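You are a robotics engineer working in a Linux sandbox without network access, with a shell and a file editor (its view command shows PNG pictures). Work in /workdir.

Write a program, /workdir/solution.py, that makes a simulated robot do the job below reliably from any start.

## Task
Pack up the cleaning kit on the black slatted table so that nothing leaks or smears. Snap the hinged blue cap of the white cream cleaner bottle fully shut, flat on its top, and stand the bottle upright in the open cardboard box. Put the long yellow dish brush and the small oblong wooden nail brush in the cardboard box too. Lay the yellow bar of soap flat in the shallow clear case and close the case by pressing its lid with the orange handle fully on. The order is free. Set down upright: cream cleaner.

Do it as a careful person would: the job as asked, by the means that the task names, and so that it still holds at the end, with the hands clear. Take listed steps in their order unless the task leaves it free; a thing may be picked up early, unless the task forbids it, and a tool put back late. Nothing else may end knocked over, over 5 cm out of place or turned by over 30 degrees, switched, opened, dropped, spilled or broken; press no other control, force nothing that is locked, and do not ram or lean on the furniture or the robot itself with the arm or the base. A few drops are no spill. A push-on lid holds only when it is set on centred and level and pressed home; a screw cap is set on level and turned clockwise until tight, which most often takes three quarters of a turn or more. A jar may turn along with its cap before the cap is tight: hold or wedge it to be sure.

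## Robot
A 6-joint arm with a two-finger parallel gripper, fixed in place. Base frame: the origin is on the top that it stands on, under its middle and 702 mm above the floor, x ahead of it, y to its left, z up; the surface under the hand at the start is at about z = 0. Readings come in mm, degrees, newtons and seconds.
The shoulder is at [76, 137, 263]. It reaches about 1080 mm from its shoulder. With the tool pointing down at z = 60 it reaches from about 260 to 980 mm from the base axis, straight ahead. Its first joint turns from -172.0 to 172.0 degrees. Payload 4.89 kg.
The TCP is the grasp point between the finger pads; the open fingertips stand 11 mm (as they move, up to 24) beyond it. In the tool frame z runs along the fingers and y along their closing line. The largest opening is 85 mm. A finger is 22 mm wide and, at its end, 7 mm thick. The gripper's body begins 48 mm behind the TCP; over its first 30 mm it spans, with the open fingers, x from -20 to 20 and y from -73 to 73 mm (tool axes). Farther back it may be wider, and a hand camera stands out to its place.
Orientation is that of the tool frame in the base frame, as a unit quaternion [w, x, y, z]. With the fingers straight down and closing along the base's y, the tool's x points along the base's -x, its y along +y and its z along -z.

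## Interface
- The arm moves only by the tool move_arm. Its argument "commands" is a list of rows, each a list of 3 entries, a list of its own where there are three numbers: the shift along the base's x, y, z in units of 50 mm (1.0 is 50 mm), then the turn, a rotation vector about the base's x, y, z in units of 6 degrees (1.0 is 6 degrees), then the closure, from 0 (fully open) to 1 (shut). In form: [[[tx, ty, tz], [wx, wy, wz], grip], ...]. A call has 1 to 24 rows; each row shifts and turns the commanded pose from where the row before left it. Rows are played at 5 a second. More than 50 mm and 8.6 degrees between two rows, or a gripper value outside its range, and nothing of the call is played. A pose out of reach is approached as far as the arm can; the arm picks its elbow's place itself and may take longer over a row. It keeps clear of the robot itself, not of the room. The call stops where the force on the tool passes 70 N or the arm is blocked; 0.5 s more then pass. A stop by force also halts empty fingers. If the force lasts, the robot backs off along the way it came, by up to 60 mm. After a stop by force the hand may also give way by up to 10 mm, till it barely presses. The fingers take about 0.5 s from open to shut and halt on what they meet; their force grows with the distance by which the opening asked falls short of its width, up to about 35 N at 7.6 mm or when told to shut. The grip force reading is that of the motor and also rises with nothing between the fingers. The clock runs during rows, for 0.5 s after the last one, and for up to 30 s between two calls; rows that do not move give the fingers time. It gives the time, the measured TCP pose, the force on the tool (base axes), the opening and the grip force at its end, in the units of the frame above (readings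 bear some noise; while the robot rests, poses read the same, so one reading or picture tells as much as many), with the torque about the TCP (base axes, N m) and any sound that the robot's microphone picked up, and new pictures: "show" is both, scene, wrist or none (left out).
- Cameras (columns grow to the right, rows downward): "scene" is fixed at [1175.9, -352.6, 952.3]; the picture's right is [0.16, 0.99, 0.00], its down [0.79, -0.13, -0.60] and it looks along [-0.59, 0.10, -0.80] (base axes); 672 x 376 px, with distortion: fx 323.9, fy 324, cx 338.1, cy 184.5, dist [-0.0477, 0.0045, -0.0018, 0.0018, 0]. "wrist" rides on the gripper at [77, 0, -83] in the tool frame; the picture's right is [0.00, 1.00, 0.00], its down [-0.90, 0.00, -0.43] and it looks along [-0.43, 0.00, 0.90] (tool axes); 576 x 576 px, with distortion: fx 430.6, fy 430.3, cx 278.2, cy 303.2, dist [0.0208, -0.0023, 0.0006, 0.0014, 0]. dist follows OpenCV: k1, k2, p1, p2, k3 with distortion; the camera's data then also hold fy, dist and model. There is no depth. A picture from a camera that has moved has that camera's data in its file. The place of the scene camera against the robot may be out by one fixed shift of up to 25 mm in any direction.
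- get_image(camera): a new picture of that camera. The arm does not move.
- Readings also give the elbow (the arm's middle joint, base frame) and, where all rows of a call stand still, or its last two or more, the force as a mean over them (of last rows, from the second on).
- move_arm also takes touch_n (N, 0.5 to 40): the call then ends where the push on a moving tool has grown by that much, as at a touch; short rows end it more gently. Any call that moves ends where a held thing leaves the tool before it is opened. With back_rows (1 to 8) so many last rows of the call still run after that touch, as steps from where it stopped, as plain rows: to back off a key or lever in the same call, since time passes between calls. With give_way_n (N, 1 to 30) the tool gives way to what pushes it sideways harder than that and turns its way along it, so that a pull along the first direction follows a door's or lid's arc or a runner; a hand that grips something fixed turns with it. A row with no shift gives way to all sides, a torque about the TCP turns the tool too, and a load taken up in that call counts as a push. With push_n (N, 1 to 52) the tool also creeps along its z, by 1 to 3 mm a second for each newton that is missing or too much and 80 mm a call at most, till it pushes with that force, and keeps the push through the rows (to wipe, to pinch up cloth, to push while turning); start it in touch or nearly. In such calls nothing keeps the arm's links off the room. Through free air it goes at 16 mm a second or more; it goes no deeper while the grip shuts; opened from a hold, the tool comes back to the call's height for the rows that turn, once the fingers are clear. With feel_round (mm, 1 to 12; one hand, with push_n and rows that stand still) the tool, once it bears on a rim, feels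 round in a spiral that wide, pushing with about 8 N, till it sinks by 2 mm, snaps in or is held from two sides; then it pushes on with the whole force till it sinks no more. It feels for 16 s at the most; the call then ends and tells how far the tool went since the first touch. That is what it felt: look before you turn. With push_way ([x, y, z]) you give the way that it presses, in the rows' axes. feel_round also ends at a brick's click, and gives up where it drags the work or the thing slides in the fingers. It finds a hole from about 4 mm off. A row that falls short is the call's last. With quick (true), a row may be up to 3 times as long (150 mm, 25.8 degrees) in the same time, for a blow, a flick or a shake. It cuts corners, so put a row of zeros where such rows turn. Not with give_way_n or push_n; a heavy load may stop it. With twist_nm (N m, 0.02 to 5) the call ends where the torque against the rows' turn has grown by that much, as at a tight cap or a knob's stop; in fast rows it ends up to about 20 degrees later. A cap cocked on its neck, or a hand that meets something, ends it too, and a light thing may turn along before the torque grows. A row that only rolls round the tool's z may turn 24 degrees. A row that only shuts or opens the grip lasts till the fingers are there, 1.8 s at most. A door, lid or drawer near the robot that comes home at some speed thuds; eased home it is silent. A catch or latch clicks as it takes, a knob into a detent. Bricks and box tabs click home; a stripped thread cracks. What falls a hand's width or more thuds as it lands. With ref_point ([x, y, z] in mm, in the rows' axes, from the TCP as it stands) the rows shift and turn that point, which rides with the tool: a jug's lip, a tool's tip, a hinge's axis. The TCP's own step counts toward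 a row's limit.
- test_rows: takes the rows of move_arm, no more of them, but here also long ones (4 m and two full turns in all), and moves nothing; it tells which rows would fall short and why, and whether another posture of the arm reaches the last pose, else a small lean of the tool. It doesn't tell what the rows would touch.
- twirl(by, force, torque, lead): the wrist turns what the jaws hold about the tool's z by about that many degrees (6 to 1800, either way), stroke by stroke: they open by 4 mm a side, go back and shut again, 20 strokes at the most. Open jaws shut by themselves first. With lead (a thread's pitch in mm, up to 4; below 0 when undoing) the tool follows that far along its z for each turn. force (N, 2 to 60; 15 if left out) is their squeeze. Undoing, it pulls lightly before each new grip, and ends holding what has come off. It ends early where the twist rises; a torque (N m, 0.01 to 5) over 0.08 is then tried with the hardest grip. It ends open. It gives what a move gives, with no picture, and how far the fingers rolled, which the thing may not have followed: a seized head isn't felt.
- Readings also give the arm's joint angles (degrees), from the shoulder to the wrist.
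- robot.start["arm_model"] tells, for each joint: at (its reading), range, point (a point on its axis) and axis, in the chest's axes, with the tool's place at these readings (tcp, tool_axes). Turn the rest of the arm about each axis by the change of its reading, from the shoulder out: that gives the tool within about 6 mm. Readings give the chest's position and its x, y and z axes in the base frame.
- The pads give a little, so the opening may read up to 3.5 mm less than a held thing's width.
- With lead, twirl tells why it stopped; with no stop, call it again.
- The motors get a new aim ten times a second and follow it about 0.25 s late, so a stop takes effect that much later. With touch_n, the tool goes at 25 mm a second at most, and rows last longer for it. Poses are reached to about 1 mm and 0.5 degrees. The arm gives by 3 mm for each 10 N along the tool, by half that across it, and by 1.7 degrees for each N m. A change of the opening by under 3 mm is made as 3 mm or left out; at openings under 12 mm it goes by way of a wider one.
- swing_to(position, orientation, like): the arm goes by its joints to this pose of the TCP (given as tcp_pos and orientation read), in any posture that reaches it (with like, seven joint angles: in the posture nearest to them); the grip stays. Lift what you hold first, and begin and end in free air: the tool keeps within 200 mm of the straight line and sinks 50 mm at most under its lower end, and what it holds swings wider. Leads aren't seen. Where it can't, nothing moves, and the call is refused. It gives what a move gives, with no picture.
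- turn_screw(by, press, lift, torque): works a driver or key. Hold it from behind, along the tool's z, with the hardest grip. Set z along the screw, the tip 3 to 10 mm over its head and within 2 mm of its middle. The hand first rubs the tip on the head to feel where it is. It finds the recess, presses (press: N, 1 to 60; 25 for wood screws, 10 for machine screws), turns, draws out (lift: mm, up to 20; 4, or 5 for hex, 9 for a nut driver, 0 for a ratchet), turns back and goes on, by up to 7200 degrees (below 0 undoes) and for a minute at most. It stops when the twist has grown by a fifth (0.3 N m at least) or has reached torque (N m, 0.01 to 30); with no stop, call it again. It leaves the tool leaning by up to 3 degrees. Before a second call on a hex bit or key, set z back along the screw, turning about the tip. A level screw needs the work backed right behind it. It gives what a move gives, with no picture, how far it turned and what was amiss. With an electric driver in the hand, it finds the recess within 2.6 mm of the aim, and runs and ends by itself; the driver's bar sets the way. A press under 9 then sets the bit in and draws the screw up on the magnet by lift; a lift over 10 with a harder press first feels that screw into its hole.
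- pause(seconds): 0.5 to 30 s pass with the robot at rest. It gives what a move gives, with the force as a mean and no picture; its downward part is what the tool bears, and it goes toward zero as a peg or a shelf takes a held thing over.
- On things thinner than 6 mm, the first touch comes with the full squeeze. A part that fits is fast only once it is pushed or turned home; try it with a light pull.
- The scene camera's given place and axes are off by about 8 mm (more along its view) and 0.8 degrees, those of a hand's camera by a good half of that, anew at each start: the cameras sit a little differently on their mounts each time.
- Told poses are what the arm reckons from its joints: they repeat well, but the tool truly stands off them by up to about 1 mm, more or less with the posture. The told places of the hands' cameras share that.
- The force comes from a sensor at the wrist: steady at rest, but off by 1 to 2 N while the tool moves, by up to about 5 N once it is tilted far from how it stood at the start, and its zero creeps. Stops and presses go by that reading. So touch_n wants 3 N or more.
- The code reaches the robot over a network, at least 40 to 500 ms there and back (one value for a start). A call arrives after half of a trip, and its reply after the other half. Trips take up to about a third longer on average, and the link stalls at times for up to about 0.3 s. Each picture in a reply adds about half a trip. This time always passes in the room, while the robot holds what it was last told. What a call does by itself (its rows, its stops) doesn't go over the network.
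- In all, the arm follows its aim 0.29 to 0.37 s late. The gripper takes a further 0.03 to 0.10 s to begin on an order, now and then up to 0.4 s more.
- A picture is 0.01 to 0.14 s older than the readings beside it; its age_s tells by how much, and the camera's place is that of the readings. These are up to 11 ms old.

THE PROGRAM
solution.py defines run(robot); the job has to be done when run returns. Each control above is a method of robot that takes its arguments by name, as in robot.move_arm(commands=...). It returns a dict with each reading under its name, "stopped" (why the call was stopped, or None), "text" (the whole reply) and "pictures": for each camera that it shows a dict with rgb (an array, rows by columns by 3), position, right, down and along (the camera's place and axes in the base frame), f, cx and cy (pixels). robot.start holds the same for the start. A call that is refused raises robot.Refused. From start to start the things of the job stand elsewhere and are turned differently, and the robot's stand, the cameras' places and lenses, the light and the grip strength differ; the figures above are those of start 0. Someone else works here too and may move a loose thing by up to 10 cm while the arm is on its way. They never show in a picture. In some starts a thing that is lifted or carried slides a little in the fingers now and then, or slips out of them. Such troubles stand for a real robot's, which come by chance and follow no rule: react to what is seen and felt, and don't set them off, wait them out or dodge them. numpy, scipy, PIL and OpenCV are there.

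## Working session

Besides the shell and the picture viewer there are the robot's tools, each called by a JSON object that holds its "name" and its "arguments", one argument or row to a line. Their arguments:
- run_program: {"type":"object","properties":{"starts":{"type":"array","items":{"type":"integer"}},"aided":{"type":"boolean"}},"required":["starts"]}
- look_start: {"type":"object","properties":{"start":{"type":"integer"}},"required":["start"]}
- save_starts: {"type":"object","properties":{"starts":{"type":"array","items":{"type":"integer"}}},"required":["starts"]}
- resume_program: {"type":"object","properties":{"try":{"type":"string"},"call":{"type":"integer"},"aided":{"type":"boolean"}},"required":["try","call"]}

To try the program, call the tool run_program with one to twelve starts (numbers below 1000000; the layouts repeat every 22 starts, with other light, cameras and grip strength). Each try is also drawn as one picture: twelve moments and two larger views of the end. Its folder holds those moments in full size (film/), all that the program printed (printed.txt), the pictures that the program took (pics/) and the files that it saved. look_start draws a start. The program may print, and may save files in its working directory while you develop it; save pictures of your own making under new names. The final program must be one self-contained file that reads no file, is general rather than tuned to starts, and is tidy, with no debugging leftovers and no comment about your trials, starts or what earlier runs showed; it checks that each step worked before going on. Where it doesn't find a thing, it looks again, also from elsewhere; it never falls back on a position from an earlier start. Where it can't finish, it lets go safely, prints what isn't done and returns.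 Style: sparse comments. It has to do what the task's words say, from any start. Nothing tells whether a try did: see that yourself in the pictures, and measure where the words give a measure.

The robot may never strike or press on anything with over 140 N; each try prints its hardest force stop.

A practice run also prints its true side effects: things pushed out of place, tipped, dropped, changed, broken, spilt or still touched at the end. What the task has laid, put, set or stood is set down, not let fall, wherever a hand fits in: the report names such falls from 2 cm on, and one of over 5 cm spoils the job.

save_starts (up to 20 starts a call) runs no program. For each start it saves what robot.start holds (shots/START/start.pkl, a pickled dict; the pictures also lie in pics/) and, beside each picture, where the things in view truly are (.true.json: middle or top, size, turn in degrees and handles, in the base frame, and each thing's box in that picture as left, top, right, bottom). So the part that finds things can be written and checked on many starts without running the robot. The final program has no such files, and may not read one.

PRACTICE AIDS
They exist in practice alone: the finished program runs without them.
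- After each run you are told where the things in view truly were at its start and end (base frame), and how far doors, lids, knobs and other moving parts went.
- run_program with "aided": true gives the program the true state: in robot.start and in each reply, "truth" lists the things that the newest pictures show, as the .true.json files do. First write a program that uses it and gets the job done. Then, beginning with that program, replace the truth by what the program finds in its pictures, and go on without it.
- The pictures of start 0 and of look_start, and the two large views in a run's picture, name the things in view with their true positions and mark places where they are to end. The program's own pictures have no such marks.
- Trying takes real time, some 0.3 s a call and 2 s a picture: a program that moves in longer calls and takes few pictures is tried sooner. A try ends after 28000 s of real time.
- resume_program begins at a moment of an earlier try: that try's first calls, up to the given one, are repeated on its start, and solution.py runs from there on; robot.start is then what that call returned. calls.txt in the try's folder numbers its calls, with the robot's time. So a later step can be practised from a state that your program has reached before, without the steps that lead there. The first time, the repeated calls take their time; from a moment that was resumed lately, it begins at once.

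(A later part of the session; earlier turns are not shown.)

```bash
cd /workdir/w && cat p3.py
```

```text
# ---------------------------------------------------------------- the things

BOX_INSIDE, BOX_OUTSIDE, BOX_FLOOR, BOX_TOP = (301, 181), (350, 230), 6.0, 130.0
CASE_SIZE, CASE_CORNER, CASE_FLOOR, CASE_TOP = (265, 155), 28.0, 4.0, 34.0
BOTTLE_SIZE, CAP_TOP, HINGE, FLIP_THICKNESS = (80, 46), 207.0, 19.5, 8.6
BAR, LID_TILT, PIVOT_ON_TABLE, PIVOT_ON_CASE = 26.2, 4.0, 14.0, 43.0
# level of the outline, its length, width, share of its rectangle and narrowest part that counts
LOOSE = {"soap": (15, 88, 58, 0.88, 26), "nail brush": (27, 97, 38, 0.92, 12), "dish brush": (20, 248, 45, 0.55, 7)}


@dataclass
class Spot:
    """Where a thing is; `swing` is the angle of the cap's flip lid or of the lid's handle."""
    x: float
    y: float
    yaw: float
    z: float = 0.0
    pitch: float = 0.0
    roll: float = 0.0
    swing: float = 0.0
    score: float = 0.0

    @staticmethod
    def of(point, axes, swing=0.0):
        yaw = bearing(axes[:, 0])
        rest = turned(-yaw) @ axes
        return Spot(point[0], point[1], yaw, point[2], bearing([rest[0, 0], -rest[2, 0]]), bearing([rest[1, 1], -rest[1, 2]]), swing)

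    @property
    def point(self):
        return np.array([self.x, self.y, self.z])

    @property
    def axes(self):
        return turned(self.yaw, self.pitch, self.roll)

    @property
    def tilt(self):
        return math.degrees(math.acos(np.clip(self.axes[2, 2], -1, 1)))

    def placed(self, points):
        return np.asarray(points, float) @ self.axes.T + self.point

    def local(self, points):
        return (np.asarray(points, float) - self.point) @ self.axes

    def nudged(self, frame, x=0.0, y=0.0, z=0.0, yaw=0.0, pitch=0.0, roll=0.0, swing=0.0):
        """The spot, shifted along and turned about the axes of another."""
        axes = frame.axes
        turn = axes @ turned(yaw, pitch, roll) @ axes.T
        return Spot.of(frame.point + axes @ [x, y, z] + turn @ (self.point - frame.point), turn @ self.axes, self.swing + swing)


def ring(a, b, z, squareness=2.0):
    t = np.linspace(0, 2 * np.pi, 24, endpoint=False)
    x, y = (np.sign(v) * np.abs(v) ** (2 / squareness) for v in (np.cos(t), np.sin(t)))
    return np.column_stack([a * x, b * y, np.full(len(t), z)])


def tube(*joints):
    """Convex pieces along a chain of balls [x, y, z, radius]."""
    ball = np.array([p for p in itertools.product((-1, 0, 1), repeat=3) if any(p)], float)
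    ball /= np.linalg.norm(ball, axis=1, keepdims=True)
    return [np.vstack([ball * a[3] + a[:3], ball * b[3] + b[:3]]) for a, b in zip(joints, joints[1:])]


def cuboid(size, bottom, top):
    return np.array([[x * size[0] / 2, y * size[1] / 2, z] for x in (-1, 1) for y in (-1, 1) for z in (bottom, top)])


# The bottle's yaw points from its hinge across the cap, the dish brush's to its head.
# The lid's origin lies between the pivots of its handle, whose bar is on the -y side.
SHAPES = {
    "soap": ("yellow", [np.vstack([ring(39, 22, 1, 3), ring(43, 28, 10, 3.5), ring(43, 28, 20, 3.5), ring(39, 22, 29, 3)])]),
    "nail brush": ("wood", [np.vstack([ring(47, 18, 21, 6), ring(47, 18, 31, 6), ring(44, 15, 34, 6)])]),
    "dish brush": ("yellow", tube([-115, 0, 6, 12], [-50, 0, 13, 12.5], [20, 0, 28, 8.5], [88, 0, 33, 10])
                   + [np.vstack([ring(20.5, 20.5, 23), ring(20.5, 20.5, 34)]) + [97, 0, 0]]),
    "bottle": ("blue", [np.vstack([ring(20, 20, 188), ring(20, 20, CAP_TOP - 1)])]),
    "tuft": ("white", [np.vstack([ring(25, 25, 1), ring(20.5, 20.5, 23), ring(20.5, 20.5, 34)]) + [98, 0, 0]]),
    "bristles": ("white", [np.vstack([ring(45, 16, 1, 6), ring(47, 18, 21, 6), ring(47, 18, 33, 6)])]),
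    "body": ("white", [np.vstack([ring(22, 39, 5, 2.5), ring(23, 40, 100, 2.5), ring(22, 35, 150, 2.5), ring(20, 21, 186)])]),
    "box": ("brown", [np.vstack([cuboid((312, 192), 0, BOX_TOP), cuboid((344, 186), 45, 45), cuboid((304, 224), 45, 45)])]),
    "lid": ("orange", tube(*[[x, y, 0, 4.8] for x, y in zip((-90, -79, -66, -42, 42, 66, 79, 90), (0, 0, -19, -BAR, -BAR, -19, 0, 0))])
            + [cuboid((8, 18), -5, 5) + [x, 0, 0] for x in (-93.5, 93.5)]),
}
PALE_PART = {"bottle": "body", "dish brush": "tuft", "nail brush": "bristles"}
# pitch, roll and height with which a fallen thing may rest on the table; pitches and rolls with which it may lean
RESTS = {"soap": [(0, 0, 0)], "nail brush": [(0, 0, 0), (0, 90, 18), (0, 180, 34)], "lid": [],
         "dish brush": [(0, 0, 0), (-5, 140, 25), (-5, -140, 25)], "bottle": [(0, 0, 0), (90, 0, 23), (0, 90, 40)]}
LEANS = {"soap": [[(0, 0), (25, 0), (0, 30)], [(0, 75)]],
         "nail brush": [[(pitch, roll) for pitch in (0, -30, 30)] for roll in (0, 90)],
         "dish brush": [[(pitch, roll) for pitch in (0, -20, 20, -40, 40)] for roll in (0, 90, 180, 270)],
         "bottle": [[(tilt, 0) for tilt in (0, 30, 60, 90)], [(0, tilt) for tilt in (30, 60, 90)]],
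         "lid": [[(pitch, roll) for pitch in (0, -8, 8)] for roll in (0, -45, -90)]}
FLIP_LID = np.vstack([ring(20, 20, 0), ring(20, 20, FLIP_THICKNESS)]) + [HINGE, 0, 0]
BOX_WALLS = [np.vstack([cuboid((12, 196), 0, BOX_TOP + 2) + [154, 0, 0], cuboid((24, 196), 45, 45) + [166, 0, 0]]),
             np.vstack([cuboid((316, 12), 0, BOX_TOP + 2) + [0, 94, 0], cuboid((316, 24), 45, 45) + [0, 106, 0]])]


def parts_of(name, spot):
    """The convex parts of the thing that have its colour."""
    parts = SHAPES[name][1]
    if name == "bottle":
        parts = parts + [FLIP_LID @ turned(0, -spot.swing).T + [-HINGE, 0, CAP_TOP]]
    axes = spot.axes @ turned(0, 0, -spot.swing * (name == "lid"))
    return [part @ axes.T + spot.point for part in parts]


def solids_of(name, spot):
    """The convex parts of the thing that hide what lies behind them."""
    if name == "lid":
        return [spot.placed(cuboid((278, 174), -14, 5))]
    if name == "box":
        return [spot.placed(wall * [side, side, 1]) for wall in BOX_WALLS for side in (-1, 1)]
    if name == "case":
        return []
    return parts_of(name, spot) + (parts_of("body", spot) if name == "bottle" else [])


# ---------------------------------------------------------------- finding them

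def level_grid(centre, reach, z, step):
    x, y = np.meshgrid(*[c + np.arange(-reach, reach + 0.01, step) for c in centre[:2]])
    return np.dstack([x, y, np.full(x.shape, z)])


def fuse(views, layers, grid):
    """The mean over the views on a grid, and how many of them see each cell."""
    total = count = 0
    for view, layer in zip(views, layers):
        values, seen = view.sample(*layer, grid)
        total, count = total + values * seen, count + seen
    return total / np.maximum(count, 1), count


def colour_map(views, colour, grid, hidden=()):
    return fuse(views, [(v.mask(colour), v.beside(hidden)) for v in views], grid)


def blobs(mask, grid, least):
    """Each patch as a spot whose yaw points to its wider end, with its length, width and share of its rectangle."""
    step = grid[0, 1, 0] - grid[0, 0, 0]
    count, labels, stats, _ = cv2.connectedComponentsWithStats(mask.astype(np.uint8))
    for k in np.flatnonzero(stats[1:, cv2.CC_STAT_AREA] * step ** 2 > least) + 1:
        points = grid[labels == k]
        yaw = bearing(np.linalg.eigh(np.cov(points[:, :2].T))[1][:, 1])
        local = points @ turned(yaw)
        low, high = np.percentile(local, [0.2, 99.8], axis=0)
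        length, width = (high - low + step)[:2]
        if (local[:, 0] < low[0] + 40).sum() > (local[:, 0] > high[0] - 40).sum():
            facing = yaw + 180
        else:
            facing = yaw
        x, y, _ = turned(yaw) @ (low + high) / 2
        yield Spot(x, y, wrap(facing)), length, width, len(points) * step ** 2 / (length * width)


def agreement(name, views, spot, hidden=()):
    """The colour's share inside the thing's silhouettes less its share just outside them."""
    hit = area = halo = rim = 0
    for view in views:
        free, mask = view.beside(hidden), view.mask(SHAPES[name][0])
        shape = view.silhouette(parts_of(name, spot))
        around = (cv2.dilate(shape, disc(17)) - cv2.dilate(shape, disc(7))) & free
        hit, area = hit + np.count_nonzero(shape & free & mask), area + np.count_nonzero(shape & free)
        halo, rim = halo + np.count_nonzero(around & mask), rim + np.count_nonzero(around)
    return hit / area - halo / max(rim, 1) if area > 150 else 0.0


def coverage(names, views, hidden=()):
    """A function of a spot: the pixels of the right colour less those of a wrong one within the shapes' silhouettes."""
    def layer(name, view):
        weights = np.maximum(2.0 * view.mask(SHAPES[names[0]][0]) - 1, -1 if name == names[0] else view.whiteness())
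        return cv2.GaussianBlur((weights * view.beside(hidden)).astype(np.float32), (0, 0), 1.5) * (1.0 if name == names[0] else 0.4)

    layers = {name: [layer(name, view) for view in views] for name in names}

    def covered(spot):
        total = 0.0
        for name in names:
            parts = parts_of(name, spot)
            for view, weights in zip(views, layers[name]):
                shape = view.silhouette(parts)
                total += cv2.mean(weights, shape)[0] * cv2.countNonZero(shape)
        return total

    return covered


def fit_shape(name, views, guesses, hidden=(), frame=None, also=(), **free):
    """Moves the best of the guesses until its silhouettes cover the colour; `free` gives the ways and first steps."""
    covered = coverage((name, *also), views, hidden)
    best, steps = max(guesses, key=covered), np.vstack([np.zeros(len(free)), np.diag(list(free.values()))])
    frame = frame or Spot(best.x, best.y, best.yaw, best.z)
    for scale in (1.0, -0.3):
        found = minimize(lambda p: -covered(best.nudged(frame, **dict(zip(free, p)))), steps[0], method="Nelder-Mead",
                         options=dict(initial_simplex=steps * scale, xatol=0.08, fatol=np.inf, maxfev=400)).x
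        best = best.nudged(frame, **dict(zip(free, found)))
    return replace(best, score=agreement(name, views, best, hidden))


def best_of(spots, least):
    return max((s for s in spots if s.score > least), key=lambda s: s.score, default=None)


def find_loose(name, views, centre, reach, hidden=(), floor=0.0):
    level, length, width, fill, thinnest = LOOSE[name]
    step = 1.0 if reach < 300 else 2.0
    grid = level_grid(centre, reach, floor + level, step)
    mask = (colour_map(views, SHAPES[name][0], grid, hidden)[0] > 0.45).astype(np.uint8)
    mask = cv2.morphologyEx(mask, cv2.MORPH_CLOSE, disc(6 / step))
    if name == "dish brush":
        mask &= 1 - cv2.dilate(cv2.morphologyEx(mask, cv2.MORPH_OPEN, disc(53 / step)), disc(12 / step))
    mask = cv2.morphologyEx(mask, cv2.MORPH_OPEN, disc(thinnest / step))
    return best_of([replace(s, z=floor, score=1 - 2 * abs(long / length - 1) - abs(wide / width - 1) - abs(share - fill))
                    for s, long, wide, share in blobs(mask, grid, 1200)], 0.2)


def find_clutter(views, centre, reach, hidden):
    """Convex parts that cover the white things on the table."""
    grid = level_grid(centre, reach, 15.0, 16.0)
    share, _ = fuse(views, [(v.whiteness() > 0, v.beside(hidden)) for v in views], grid)
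    return [cuboid((34, 34), -15, 20) + point for point in grid[share > 0.6]]


def find_box(views, centre, reach, hidden=()):
    grid = level_grid(centre, reach, BOX_TOP - 2, 4.0)
    mask = (colour_map(views, "brown", grid, hidden)[0] > 0.6).astype(np.uint8)
    patches = [s for s, *_ in blobs(cv2.morphologyEx(mask, cv2.MORPH_CLOSE, disc(13)), grid, 15000)]
    return best_of([fit_shape("box", views, [replace(s, yaw=s.yaw + d) for d in range(0, 180, 15)], hidden, x=15, y=15, yaw=6)
                    for s in patches], 0.55)


def find_bottle(views, centre, reach, floor=0.0):
    grid = level_grid(centre, reach, floor + CAP_TOP - 4, 2.0)
    share, count = colour_map(views, "blue", grid)
    votes = cv2.GaussianBlur(((2 * share - 1) * count).astype(np.float32), (0, 0), 5)
    peaks = (votes == cv2.dilate(votes, disc(11))) & (votes > 0.1)
    found = []
    for x, y, _ in grid[peaks][np.argsort(-votes[peaks])][:3]:
        gaping = [Spot(x, y, yaw, floor, swing=swing) for yaw in range(0, 360, 20) for swing in (60, 110, 145)]
        found.append(fit_shape("bottle", views, gaping, x=4, y=4, yaw=12, swing=15))
        found.append(fit_shape("bottle", views, [Spot(x, y, 0, floor)], x=4, y=4))
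    found = [s for s in found if s.score > 0.55 and (s.swing == 0 or 30 < s.swing < 160)]
    best = max(found, key=coverage(["bottle"], views), default=None)
    if best and best.swing == 0:
        turns = [replace(best, yaw=yaw) for yaw in range(0, 180, 10)]
        body = fit_shape("bottle", views, turns, parts_of("bottle", best), also=["body"], yaw=5)
        best.yaw = body.yaw
    return best


def find_lid(views, centre, reach, z=PIVOT_ON_TABLE, roll=-LID_TILT):
    grid = level_grid(centre, reach, z, 2.0)
    mask = cv2.dilate((colour_map(views, "orange", grid)[0] > 0.3).astype(np.uint8), disc(5))
    found = []
    for patch, length, *_ in blobs(mask, grid, 1500):
        if 130 < length < 250:
            guesses = [Spot(*(patch.point + heading(yaw + 90) * 11 + heading(yaw) * along)[:2], yaw, z, roll=roll)
                       for yaw in (patch.yaw, patch.yaw + 180) for along in range(-40, 41, 8)]
            found.append(fit_shape("lid", views, guesses, x=3, y=3, yaw=2))
    return best_of(found, 0.55)


def find_fallen(name, views, centre, reach, hidden, props):
    """The thing in any attitude: its shape is tried wherever the views agree on its colour."""
    grids = np.array([level_grid(centre, reach, z, 4.0) for z in range(8, 220, 8)])
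    share, count = colour_map(views, SHAPES[name][0], grids.reshape(-1, *grids.shape[2:]), hidden)
    votes = np.where((share > 0.6) & (count > 1), share ** 4, 0).reshape(grids.shape[:3])
    labels, count = ndimage.label(votes > 0, np.ones((3, 3, 3)))
    weights = np.bincount(labels.ravel(), votes.ravel(), count + 1)
    middle = np.vstack(parts_of(name, Spot(0, 0, 0))).mean(0)
    also, found = [PALE_PART[name]] if name in PALE_PART else [], []
    covered = coverage((name, *also), views, hidden)

    def guess(seed, attitudes):
        frames = [turned(yaw, pitch, roll) for yaw in range(0, 360, 12) for pitch, roll in attitudes]
        return max((Spot.of(seed - axes @ middle, axes) for axes in frames), key=covered)

    def likely(spot):
        """A thing leans or lies high only where a prop bears its upper half."""
        balls = HANDLING[name].balls
        centres = spot.placed(balls[:, :3])
        upper, underside = centres[:, 2] > centres[:, 2].mean() - 5, (centres[:, 2] - balls[:, 3]).min()
        if name == "lid" or underside > -18 and gaps(centres[None, upper], balls[upper, 3], props).min() < 15:
            return 1.0
        return 0.0 if abs(underside) > 18 else 0.9 if centres[:, 2].max() < 65 else 0.6 * (name == "bottle")

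    for k in [k for k in np.argsort(-weights)[:3] if weights[k] > max(8, 0.1 * weights.max())]:
        seed = np.average(grids[labels == k], 0, votes[labels == k] ** 3)
        for *attitude, z in RESTS[name]:
            spot = fit_shape(name, views, [guess(seed, [attitude])], hidden, Spot(*seed[:2], 0), also, x=6, y=6, z=6, yaw=8)
            found.append((spot, 1.08 if -7 < spot.z - z < 13 else likely(spot)))
        for attitudes in LEANS[name]:
            first = guess(seed, attitudes)
            spot = fit_shape(name, views, [first], hidden, Spot.of(seed, first.axes), also, x=8, y=5, z=8, yaw=8, pitch=8, roll=12)
            found.append((spot, likely(spot)))
    return max((f for f in found if f[0].score > (0.35 if name == "bottle" else 0.5) and f[1]), key=lambda f: f[1] * covered(f[0]), default=[None])[0]


def lid_under(handle, yaw):
    """The lid under a handle that was fitted on its own; if that stands up, the lid is turned least from `yaw`."""
    roll = -LID_TILT * (handle.z < PIVOT_ON_TABLE + 6)
    both = [Spot.of(handle.point, handle.axes @ turned(0, flip)) for flip in (0, 180)]
    both = [replace(s, roll=roll, swing=wrap(roll - s.roll), score=handle.score) for s in both]
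    return min(both, key=lambda s: abs(wrap(s.yaw - yaw)) + 999 * (abs(s.swing - 45) > 80))


def find_held_lid(view, spot, tool):
    """The held lid, whose handle may have slid or rolled between the fingers."""
    bar = Spot.of(spot.placed(turned(0, 0, -spot.swing) @ [0, -BAR, 0]), turned(wrap(tool.yaw - spot.yaw, 180)) @ spot.axes)
    flat = Spot.of(bar.placed([0, BAR, 0]), bar.axes)
    guesses = [flat.nudged(bar, roll=-swing) for swing in range(0, 120, 15)]
    handle = fit_shape("lid", [view], guesses, (), bar, x=3, y=1, z=2, pitch=2, roll=6)
    x, y, _ = handle.point - tool.axes[:, 1] * tool.local(handle.placed([0, -BAR, 0]))[1]
    return Spot(x, y, bar.yaw, spot.z, handle.pitch, handle.roll + spot.swing, spot.swing, handle.score)


def case_rim():
    """Points round the case's rim and their inward normals."""
    a, b = CASE_SIZE[0] / 2 - CASE_CORNER, CASE_SIZE[1] / 2 - CASE_CORNER
    quarter = [(x, b, 90) for x in np.arange(1.0, a, 2)] + [(a, y, 0) for y in np.arange(1.0, b, 2)]
    quarter += [(a, b, t) for t in np.arange(5, 90, 10)]
    points = np.array([[x, y, CASE_TOP] + (CASE_CORNER - 0.2) * heading(t) for x, y, t in quarter])
    normals = -np.array([heading(t) for _, _, t in quarter])
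    signs = [(x, y, 1) for x in (-1, 1) for y in (-1, 1)]
    return np.vstack([points * s for s in signs]), np.vstack([normals * s for s in signs])


RIM, RIM_NORMALS = case_rim()


def faint_lines(view, hidden):
    """The blue channel's fine detail, and where it is free of glare and of the gaps between the slats."""
    red, _, blue = cv2.split(view.balanced(0.6))
    detail = blue - cv2.GaussianBlur(cv2.morphologyEx(blue, cv2.MORPH_OPEN, disc(13)), (0, 0), 8)
    bright = (cv2.morphologyEx(red, cv2.MORPH_TOPHAT, disc(13)) > 50) & (red > 0.92 * blue)
    bright |= red > 135
    bright = cv2.dilate(cv2.morphologyEx(bright.astype(np.uint8), cv2.MORPH_OPEN, np.ones((2, 2))), disc(5))
    return np.clip(detail, -30, 70), view.beside(hidden) & (1 - bright)


def rough_case(views, layers, centre, reach):
    step = 1.4
    grid = level_grid(centre, reach, CASE_TOP, step)
    detail, count = fuse(views, layers, grid)
    detail = np.where(count > 0, cv2.GaussianBlur(detail.astype(np.float32), (0, 0), 0.6), np.nan).astype(np.float32)
    middle, best = (len(grid) - 1) / 2, Spot(0, 0, 0, score=-1)
    for yaw in np.arange(0, 180, 2.0):
        spin = cv2.getRotationMatrix2D((middle, middle), yaw, 1)
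        image, score = cv2.warpAffine(detail, spin, detail.shape, borderValue=np.nan), 0
        for axis, side in itertools.product((0, 1), (-1, 1)):
            edge = np.nan_to_num(np.clip((image - np.roll(image, -2 * side, 1 - axis)) / 10, -1, 1))
            edge = cv2.blur(edge, (1, 9) if axis == 0 else (9, 1))
            span = int((CASE_SIZE[1 - axis] - 2 * CASE_CORNER) / step)
            edge = cv2.blur(cv2.dilate(edge, np.ones((1, 3) if axis == 0 else (3, 1))), (1, span) if axis == 0 else (span, 1))
            score = score + np.roll(edge, -side * round((CASE_SIZE[axis] / 2 - 0.7) / step), 1 - axis)
        _, top, _, cell = cv2.minMaxLoc(score)
        if top > best.score:
            x, y, _ = grid[0, 0] + step * (middle + turned(yaw) @ [cell[0] - middle, cell[1] - middle, 0])
            best = Spot(x, y, yaw, score=top)
    return best


def rim_contrast(views, layers, spot, outside, inside):
    """How much brighter it is just inside each point of the rim than outside, and which points are seen."""
    grid = spot.placed([RIM - outside * RIM_NORMALS, RIM + inside * RIM_NORMALS])
    values, seen = map(np.array, zip(*[v.sample(*layer, grid) for v, layer in zip(views, layers)]))
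    seen = seen.all(1)
    rise = np.tanh((values[:, 1] - values[:, 0]) / (10 * outside ** -0.7 + 6)) * seen
    return rise.sum(0) / np.maximum(seen.sum(0), 1), seen.any(0)


def fit_case(views, layers, rough):
    def contrast(pose, *spans):
        return rim_contrast(views, layers, Spot(*pose), *spans)

    pose = max(([rough.x + x, rough.y + y, rough.yaw + t] for x in (-2, 0, 2) for y in (-2, 0, 2) for t in (-1, 0, 1)),
               key=lambda p: contrast(p, 3.0, 1.2)[0].sum())
    for spans in ((3.0, 1.2), (0.9, 0.9)):
        pose = minimize(lambda p: -contrast(p, *spans)[0].sum(), pose, method="Nelder-Mead", options=dict(
            initial_simplex=np.vstack([pose, pose + np.diag([0.8, 0.8, 0.4])]), xatol=0.05, fatol=np.inf)).x
    line, seen = contrast(pose, 2.5, 1.1)
    sides = [line[seen & (RIM_NORMALS[:, k] * s > 0.7)] for k in (0, 1) for s in (-1, 1)]
    sides = sorted(side.sum() / max(len(side), 25) for side in sides)
    return Spot(*pose, score=(sides[0] + sides[1]) / 2)


def find_case(views, centre, reach, hidden=(), guess=None):
    """The clear case shows as little more than a thin bright line along its rim."""
    layers = [faint_lines(v, hidden) for v in views]
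    return best_of([fit_case(views, layers, rough) for rough in (rough_case(views, layers, centre, reach), guess) if rough], 0.38)


def rim_shows(view, case, hidden):
    """Whether what a near view shows of the case's rim lies where it should."""
    layers = [(2 * view.balanced(1.2)[..., 2], faint_lines(view, hidden)[1])]
    tries = [rim_contrast([view], layers, case.nudged(case, x, y), 2.5, 1.1) for x in range(-4, 5, 2) for y in range(-4, 5, 2)]
    return any(line.sum() >= 0.55 * seen.sum() for line, seen in tries)
```

```bash
cd /workdir/w && cat p4.py
```

```text
# ---------------------------------------------------------------- planning

def ball_grid(xs, ys, zs, radius):
    return np.array([[*p, radius] for p in itertools.product(xs, ys, zs)], float)


@dataclass
class Handling:
    target: str
    width: float        # where it is gripped
    opening: float
    grips: list         # offset along it, height of the pads, and what speaks against that grip
    carried: float      # least height on the way
    rise: float         # height over its place at which it arrives
    sag: float          # allowance for its sliding in the fingers
    balls: np.ndarray


HANDLING = {
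    "dish brush": Handling("box", 24, 50, [(10, 26, 0), (-15, 21.5, 3), (35, 29, 3), (-40, 21.5, 7), (-65, 21.5, 12)], 40, 194, 45,
                           np.vstack([ball_grid(range(-114, 80, 16), (0,), (13,), 13), [[99, 0, 24, 26]]])),
    "nail brush": Handling("box", 36, 62, [(0, 21.5, 0), (-12, 21.5, 5), (12, 21.5, 5), (-24, 21.5, 10), (24, 21.5, 10)], 40, 184, 35,
                           ball_grid((-31, -10, 10, 31), (0,), (18,), 19)),
    "bottle": Handling("box", 40, 75, [(0, 203, 0)], 40, 160, 10,
                       np.vstack([ball_grid((0,), (-18, 0, 18), (20, 55, 90, 125), 23), ball_grid((0,), (0,), (160, 195), 21)])),
    "soap": Handling("case", 56, 85, [(0, 21.5, 0), (-15, 21.5, 8), (15, 21.5, 8)], 50, 46, 0, ball_grid((-29, 0, 29), (-14, 14), (15,), 15)),
    "lid": Handling("case", 10, 26, [(0, 14, 0), (-24, 14, 4), (24, 14, 4)], 75, 45, 15,
                    ball_grid(range(-125, 126, 25), range(-75, 76, 25), (-13,), 14)),
}
HOVER, RELEASE, LOWEST_GRIP = 95.0, 12.0, 27.5


def within(target, size, points):
    return bool((np.abs(target.local(points)[..., :2]) < np.divide(size, 2)).all())


def floor_under(point, known):
    for name, size, floor in (("box", BOX_INSIDE, BOX_FLOOR), ("case", CASE_SIZE, CASE_FLOOR)):
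        if name in known and within(known[name], size, point):
            return floor
    return 0.0


def in_place(name, known):
    handling = HANDLING[name]
    if name not in known or handling.target not in known:
        return False
    spot, target = known[name], known[handling.target]
    points = spot.placed(handling.balls[:, :3])
    if name == "soap":
        return within(target, np.subtract(CASE_SIZE, 40), points) and spot.tilt < 8
    if name == "bottle":
        return within(target, BOX_INSIDE, points) and spot.tilt < 5 and spot.z < BOX_FLOOR + 8
    return within(target, BOX_INSIDE, points) and points[:, 2].max() < BOX_TOP - 30


def middle_of(name, spot):
    return spot.placed([0, 0, 110 * (name == "bottle")])


def levelled(name, spot, known):
    """The spot set square on the floor, if it nearly is."""
    floor = floor_under(spot.point, known)
    if name == "lid":
        return lid_under(spot, known.get(name, spot).yaw)
    if spot.tilt > 7 or spot.z > floor + 9:
        return spot
    x, y, _ = spot.placed([0, 0, CAP_TOP if name == "bottle" else 20])
    return Spot(x, y, spot.yaw, floor, score=spot.score)


def squared(name, spot):
    """The spot with the thing's back up: rolling a brush or turning the soap over hardly changes its outline."""
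    if name not in LOOSE:
        return spot
    middle = np.array([0.0, 0.0, 24.0 if name == "dish brush" else 16.0])
    axes = turned(spot.yaw, spot.pitch, wrap(spot.roll, 180) if name == "soap" else 0.0)
    return Spot.of(spot.placed(middle) - axes @ middle, axes)


def walls(spot, inside, outside, top):
    (a, b), (c, d) = inside, outside
    return [block(spot.placed([s * x, s * y, 0]), spot.yaw, size, -50, top) for s in (-1, 1)
            for x, y, size in (((a + c) / 4, 0, ((c - a) / 2, d)), (0, (b + d) / 4, (c, (d - b) / 2)))]


def blocks_of(name, spot):
    if name == "box":
        return walls(spot, BOX_INSIDE, BOX_OUTSIDE, BOX_TOP)
    if name == "case":
        return walls(spot, (228, 120), CASE_SIZE, CASE_TOP)
    if name == "lid" or spot.tilt > 8:
        points = np.vstack(solids_of(name, spot))
        centre, size, yaw = cv2.minAreaRect(points[:, :2].astype(np.float32))
        return [block(centre, yaw, size, -50, points[:, 2].max())]
    pieces = {"soap": [(0, 87, 57, 30)], "nail brush": [(0, 95, 36, 34)],
              "dish brush": [(-85, 80, 26, 22), (15, 120, 22, 38), (99, 52, 52, 39)],
              "bottle": [(0, 46, 80, 170), (0, 46, 56, 217)] + [(-32, 60, 44, 252)] * int(spot.swing > 20)}[name]
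    return [block(spot.placed([x, 0, 0]), spot.yaw, size, -50, spot.z + top) for x, *size, top in pieces]


class Hold:
    """How the tool stands in the frame of the thing that it holds."""

    def __init__(self, name, spot, pose):
        self.name, self.handling, self.swing = name, HANDLING[name], spot.swing
        self.axes = spot.axes.T @ tool_axes(pose)
        self.point = spot.local(pose[:3])

    def poses(self, points, frames):
        return poses_from(points + frames @ self.point, frames @ self.axes)

    def pose(self, spot):
        return self.poses(spot.point, spot.axes[None])[0]

    def spot(self, pose):
        axes = tool_axes(pose) @ self.axes.T
        return Spot.of(pose[:3] - axes @ self.point, axes, self.swing)

    def balls(self):
        balls = self.handling.balls
        return np.column_stack([(balls[:, :3] - self.point) @ self.axes, balls[:, 3]])


def room_above(poses, balls, blocks, heights):
    return np.min([clearances(shifted(poses, h * UP), balls, blocks, 20.0) for h in heights], (0, 2))


def grasps(name, spot, floor):
    """Tool poses that take the thing, each with what speaks against it."""
    handling, rolls = HANDLING[name], (0, -15, 15, -30, 30) if name.endswith("brush") else (0, -12, 12) if name == "soap" else (0,)
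    for (along, height, cost), lean, flip, roll in itertools.product(handling.grips, (0, -10, 10, -20, 20, -30), (0, 180), rolls):
        across = -BAR * math.cos(math.radians(spot.swing)) if name == "lid" else 0.0
        middle = spot.placed([along, across, height + 10 * abs(heading(lean)[1]) * (name != "bottle")])
        axes = spot.axes @ turned(flip, lean, roll) @ DOWN
        pose = poses_from([middle - 6 * axes[:, 2]], axes[None])[0]
        lowest = floor + LOWEST_GRIP + abs(heading(roll)[1]) * handling.width / 2
        if axes[2, 2] < -0.64:
            yield at_height(pose, max(pose[2], lowest)), cost + 0.12 * abs(lean) + (10 + 0.3 * abs(roll)) * (roll != 0)


def in_box(box, along, across, yaw):
    """A spot on the box's floor; `along` and `across` count toward the robot."""
    x, y, _ = box.placed([*(np.sign(box.local(SHOULDER)[:2]) * [along, across]), 0])
    return Spot(x, y, box.yaw + yaw, BOX_FLOOR)


def choices(*ranges):
    return np.array(list(itertools.product(*ranges)), float)


def places(name, known, blocks):
    """Where the thing may end: points, frames and their worth."""
    handling = HANDLING[name]
    target = known[handling.target]
    if name == "lid":
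        z, options = PIVOT_ON_CASE, choices((0,), (0,), (0, 180), (0,))
    elif name == "soap":
        z, options = CASE_FLOOR, choices(range(-60, 61, 15), (0,), range(0, 360, 30), (0,))
    elif name == "bottle":
        z, options = BOX_FLOOR, choices(range(-108, 109, 12), range(-54, 55, 6), range(0, 360, 30), (0,))
    else:
        along, turn = (range(-12, 13, 12), 6) if name == "dish brush" else (range(-100, 101, 20), 22.5)
        turns = [t + d * turn for t in (0, 180) for d in range(-2, 3)]
        z, options = BOX_FLOOR, choices(along, range(-54, 55, 9), turns, (0, -12, 12, -24, 24))
    points = target.placed(np.column_stack([options[:, :2], z + 0.2 * np.abs(options[:, 3])]))
    frames = Rotation.from_euler("ZX", options[:, 2:] + [target.yaw, 0], degrees=True).as_matrix()
    if name == "lid":
        return points, frames, np.zeros(len(points))
    balls = points[:, None] + handling.balls[:, :3] @ frames.transpose(0, 2, 1), handling.balls[:, 3]
    room = gaps(*balls, blocks, 20.0).min(1)
    worth = np.minimum(room, 18 if name == "bottle" else 13) - 0.2 * np.abs(options[:, 3])
    if name == "soap":
        worth -= 0.03 * np.abs(options[:, 0]) + 0.02 * np.abs(wrap(options[:, 2], 180))
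    if name.endswith("brush") and not in_place("bottle", known):
        worth += gaps(*balls, blocks_of("bottle", in_box(target, 92, 48, 90)), 14.0).min(1)
    if name == "bottle" and not (in_place("dish brush", known) and in_place("nail brush", known)):
        worth -= 0.3 * np.linalg.norm(points - in_box(target, 102, 56, 90).point, axis=1)
    if name == "nail brush" and not in_place("dish brush", known):
        lane = [block(in_box(target, 0, -45, 0).point, target.yaw, (260, 46), -50, 50),
                block(in_box(target, 0, -10, 0).point, target.yaw, (40, 60), -50, 50)]
        worth += gaps(*balls, lane, 14.0).min(1)
    order = [k for k in np.argsort(-worth) if room[k] > 3][:2500]
    return points[order], frames[order], worth[order]


def best_place(hold, options, blocks, start):
    """The tool's best pose for setting the held thing down, and its worth."""
    points, frames, worth = options
    if not len(points):
        return None, -np.inf
    poses = hold.poses(points, frames)
    room = posture(shifted(poses, hold.handling.rise * UP))["slack"] + 3
    near = room > 3
    if near.any():
        hand = hand_balls(hold.handling.width + RELEASE)
        room[near] = np.minimum(room[near], room_above(poses[near], hand, blocks, (0, 45, 90)))
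    worth = np.where(room > 3, worth + 1.5 * np.minimum(room, 15) - 0.006 * np.abs(poses[:, 3] - start[3]), -np.inf)
    return poses[worth.argmax()] if np.isfinite(worth.max()) else None, worth.max()


def plan_grasp(name, spot, known, blocks, shunned):
    """The grasp with the most room both where the thing lies and where it goes, and the opening for it."""
    handling, options = HANDLING[name], places(name, known, blocks)
    hands = {opening: np.vstack([hand_balls(opening), hand_balls((opening + handling.width) / 2)])
             for opening in (handling.opening, handling.width + 14)}
    ranked = [(cost + 8 * (opening < handling.opening) + 15 * sum(np.linalg.norm(pose[:3] - p) < 11 for p in shunned), pose, opening)
              for pose, cost in grasps(name, spot, floor_under(spot.point, known)) for opening in hands]
    best, best_worth, most = None, -np.inf, options[2].max(initial=-np.inf) + 22
    for cost, pose, opening in sorted(ranked, key=lambda r: r[0]):
        if 22 - cost + most <= best_worth:
            break
        room = room_above(pose, hands[opening], blocks, (0, 30, 60, HOVER))[0]
        worth = 1.5 * min(room, 15) - cost
        if room > 1 and worth + most > best_worth and clearances(pose, hand_balls(handling.width), blocks).min() > -3:
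            worth += best_place(Hold(name, spot, pose), options, blocks, pose)[1]
            if worth > best_worth:
                best, best_worth = (pose, opening), worth
    if best is None:
        raise Setback(f"there is no room to move the {name}")
    return best


def plan_raising(spot, known, blocks):
    """The tool's poses that take the fallen bottle by its cap and tip it up over the edge of its base."""
    axis = spot.axes[:, 2]
    across = heading(bearing(axis) + 90)
    base = spot.placed(ring(22, 39, 0, 2.5))
    edge = spot.point + np.cross(axis, across) * ((base - spot.point) @ np.cross(axis, across)).min()
    shares = np.linspace(0, 1, 10)
    turns = Rotation.from_rotvec(-spot.tilt * shares[:, None] * across, degrees=True)
    pads = edge + turns.apply(spot.placed([0, 0, 200]) - edge)
    floor, best = floor_under(pads[0], known), (-np.inf, None)
    hand, ground = hand_balls(HANDLING["bottle"].opening), block(pads[0], 0, (900, 900), -50, floor - 8)
    for lean, follow, flip in itertools.product(range(-30, 61, 15), (1.0, 0.66, 0.33, 0.0), (0, 180)):
        leans = lean - follow * spot.tilt * shares
        if np.abs(leans).max() > 61:
            continue
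        axes = np.array([turned(bearing(axis), pitch) @ turned(flip) @ DOWN for pitch in leans])
        way = poses_from(pads - 6 * axes[:, :, 2], axes)
        way[:, 2] = np.maximum(way[:, 2], floor + LOWEST_GRIP)
        room = min(room_above(way[0], hand, blocks + [ground], (0, 30, 60, HOVER))[0], clearances(way, hand, blocks).min())
        worth = min(room, 12) + 20 * follow - 0.15 * np.abs(leans).max() + 0.3 * min(lean, 0)
        if room > 1 and np.abs(np.diff(way[:, 3])).max() < 90 and worth > best[0]:
            best = worth, way
    if best[1] is None:
        raise Setback("there is no room to stand the bottle up")
    return best[1], Spot.of(edge + turns[-1].apply(spot.point - edge), turns[-1].as_matrix() @ spot.axes)
```

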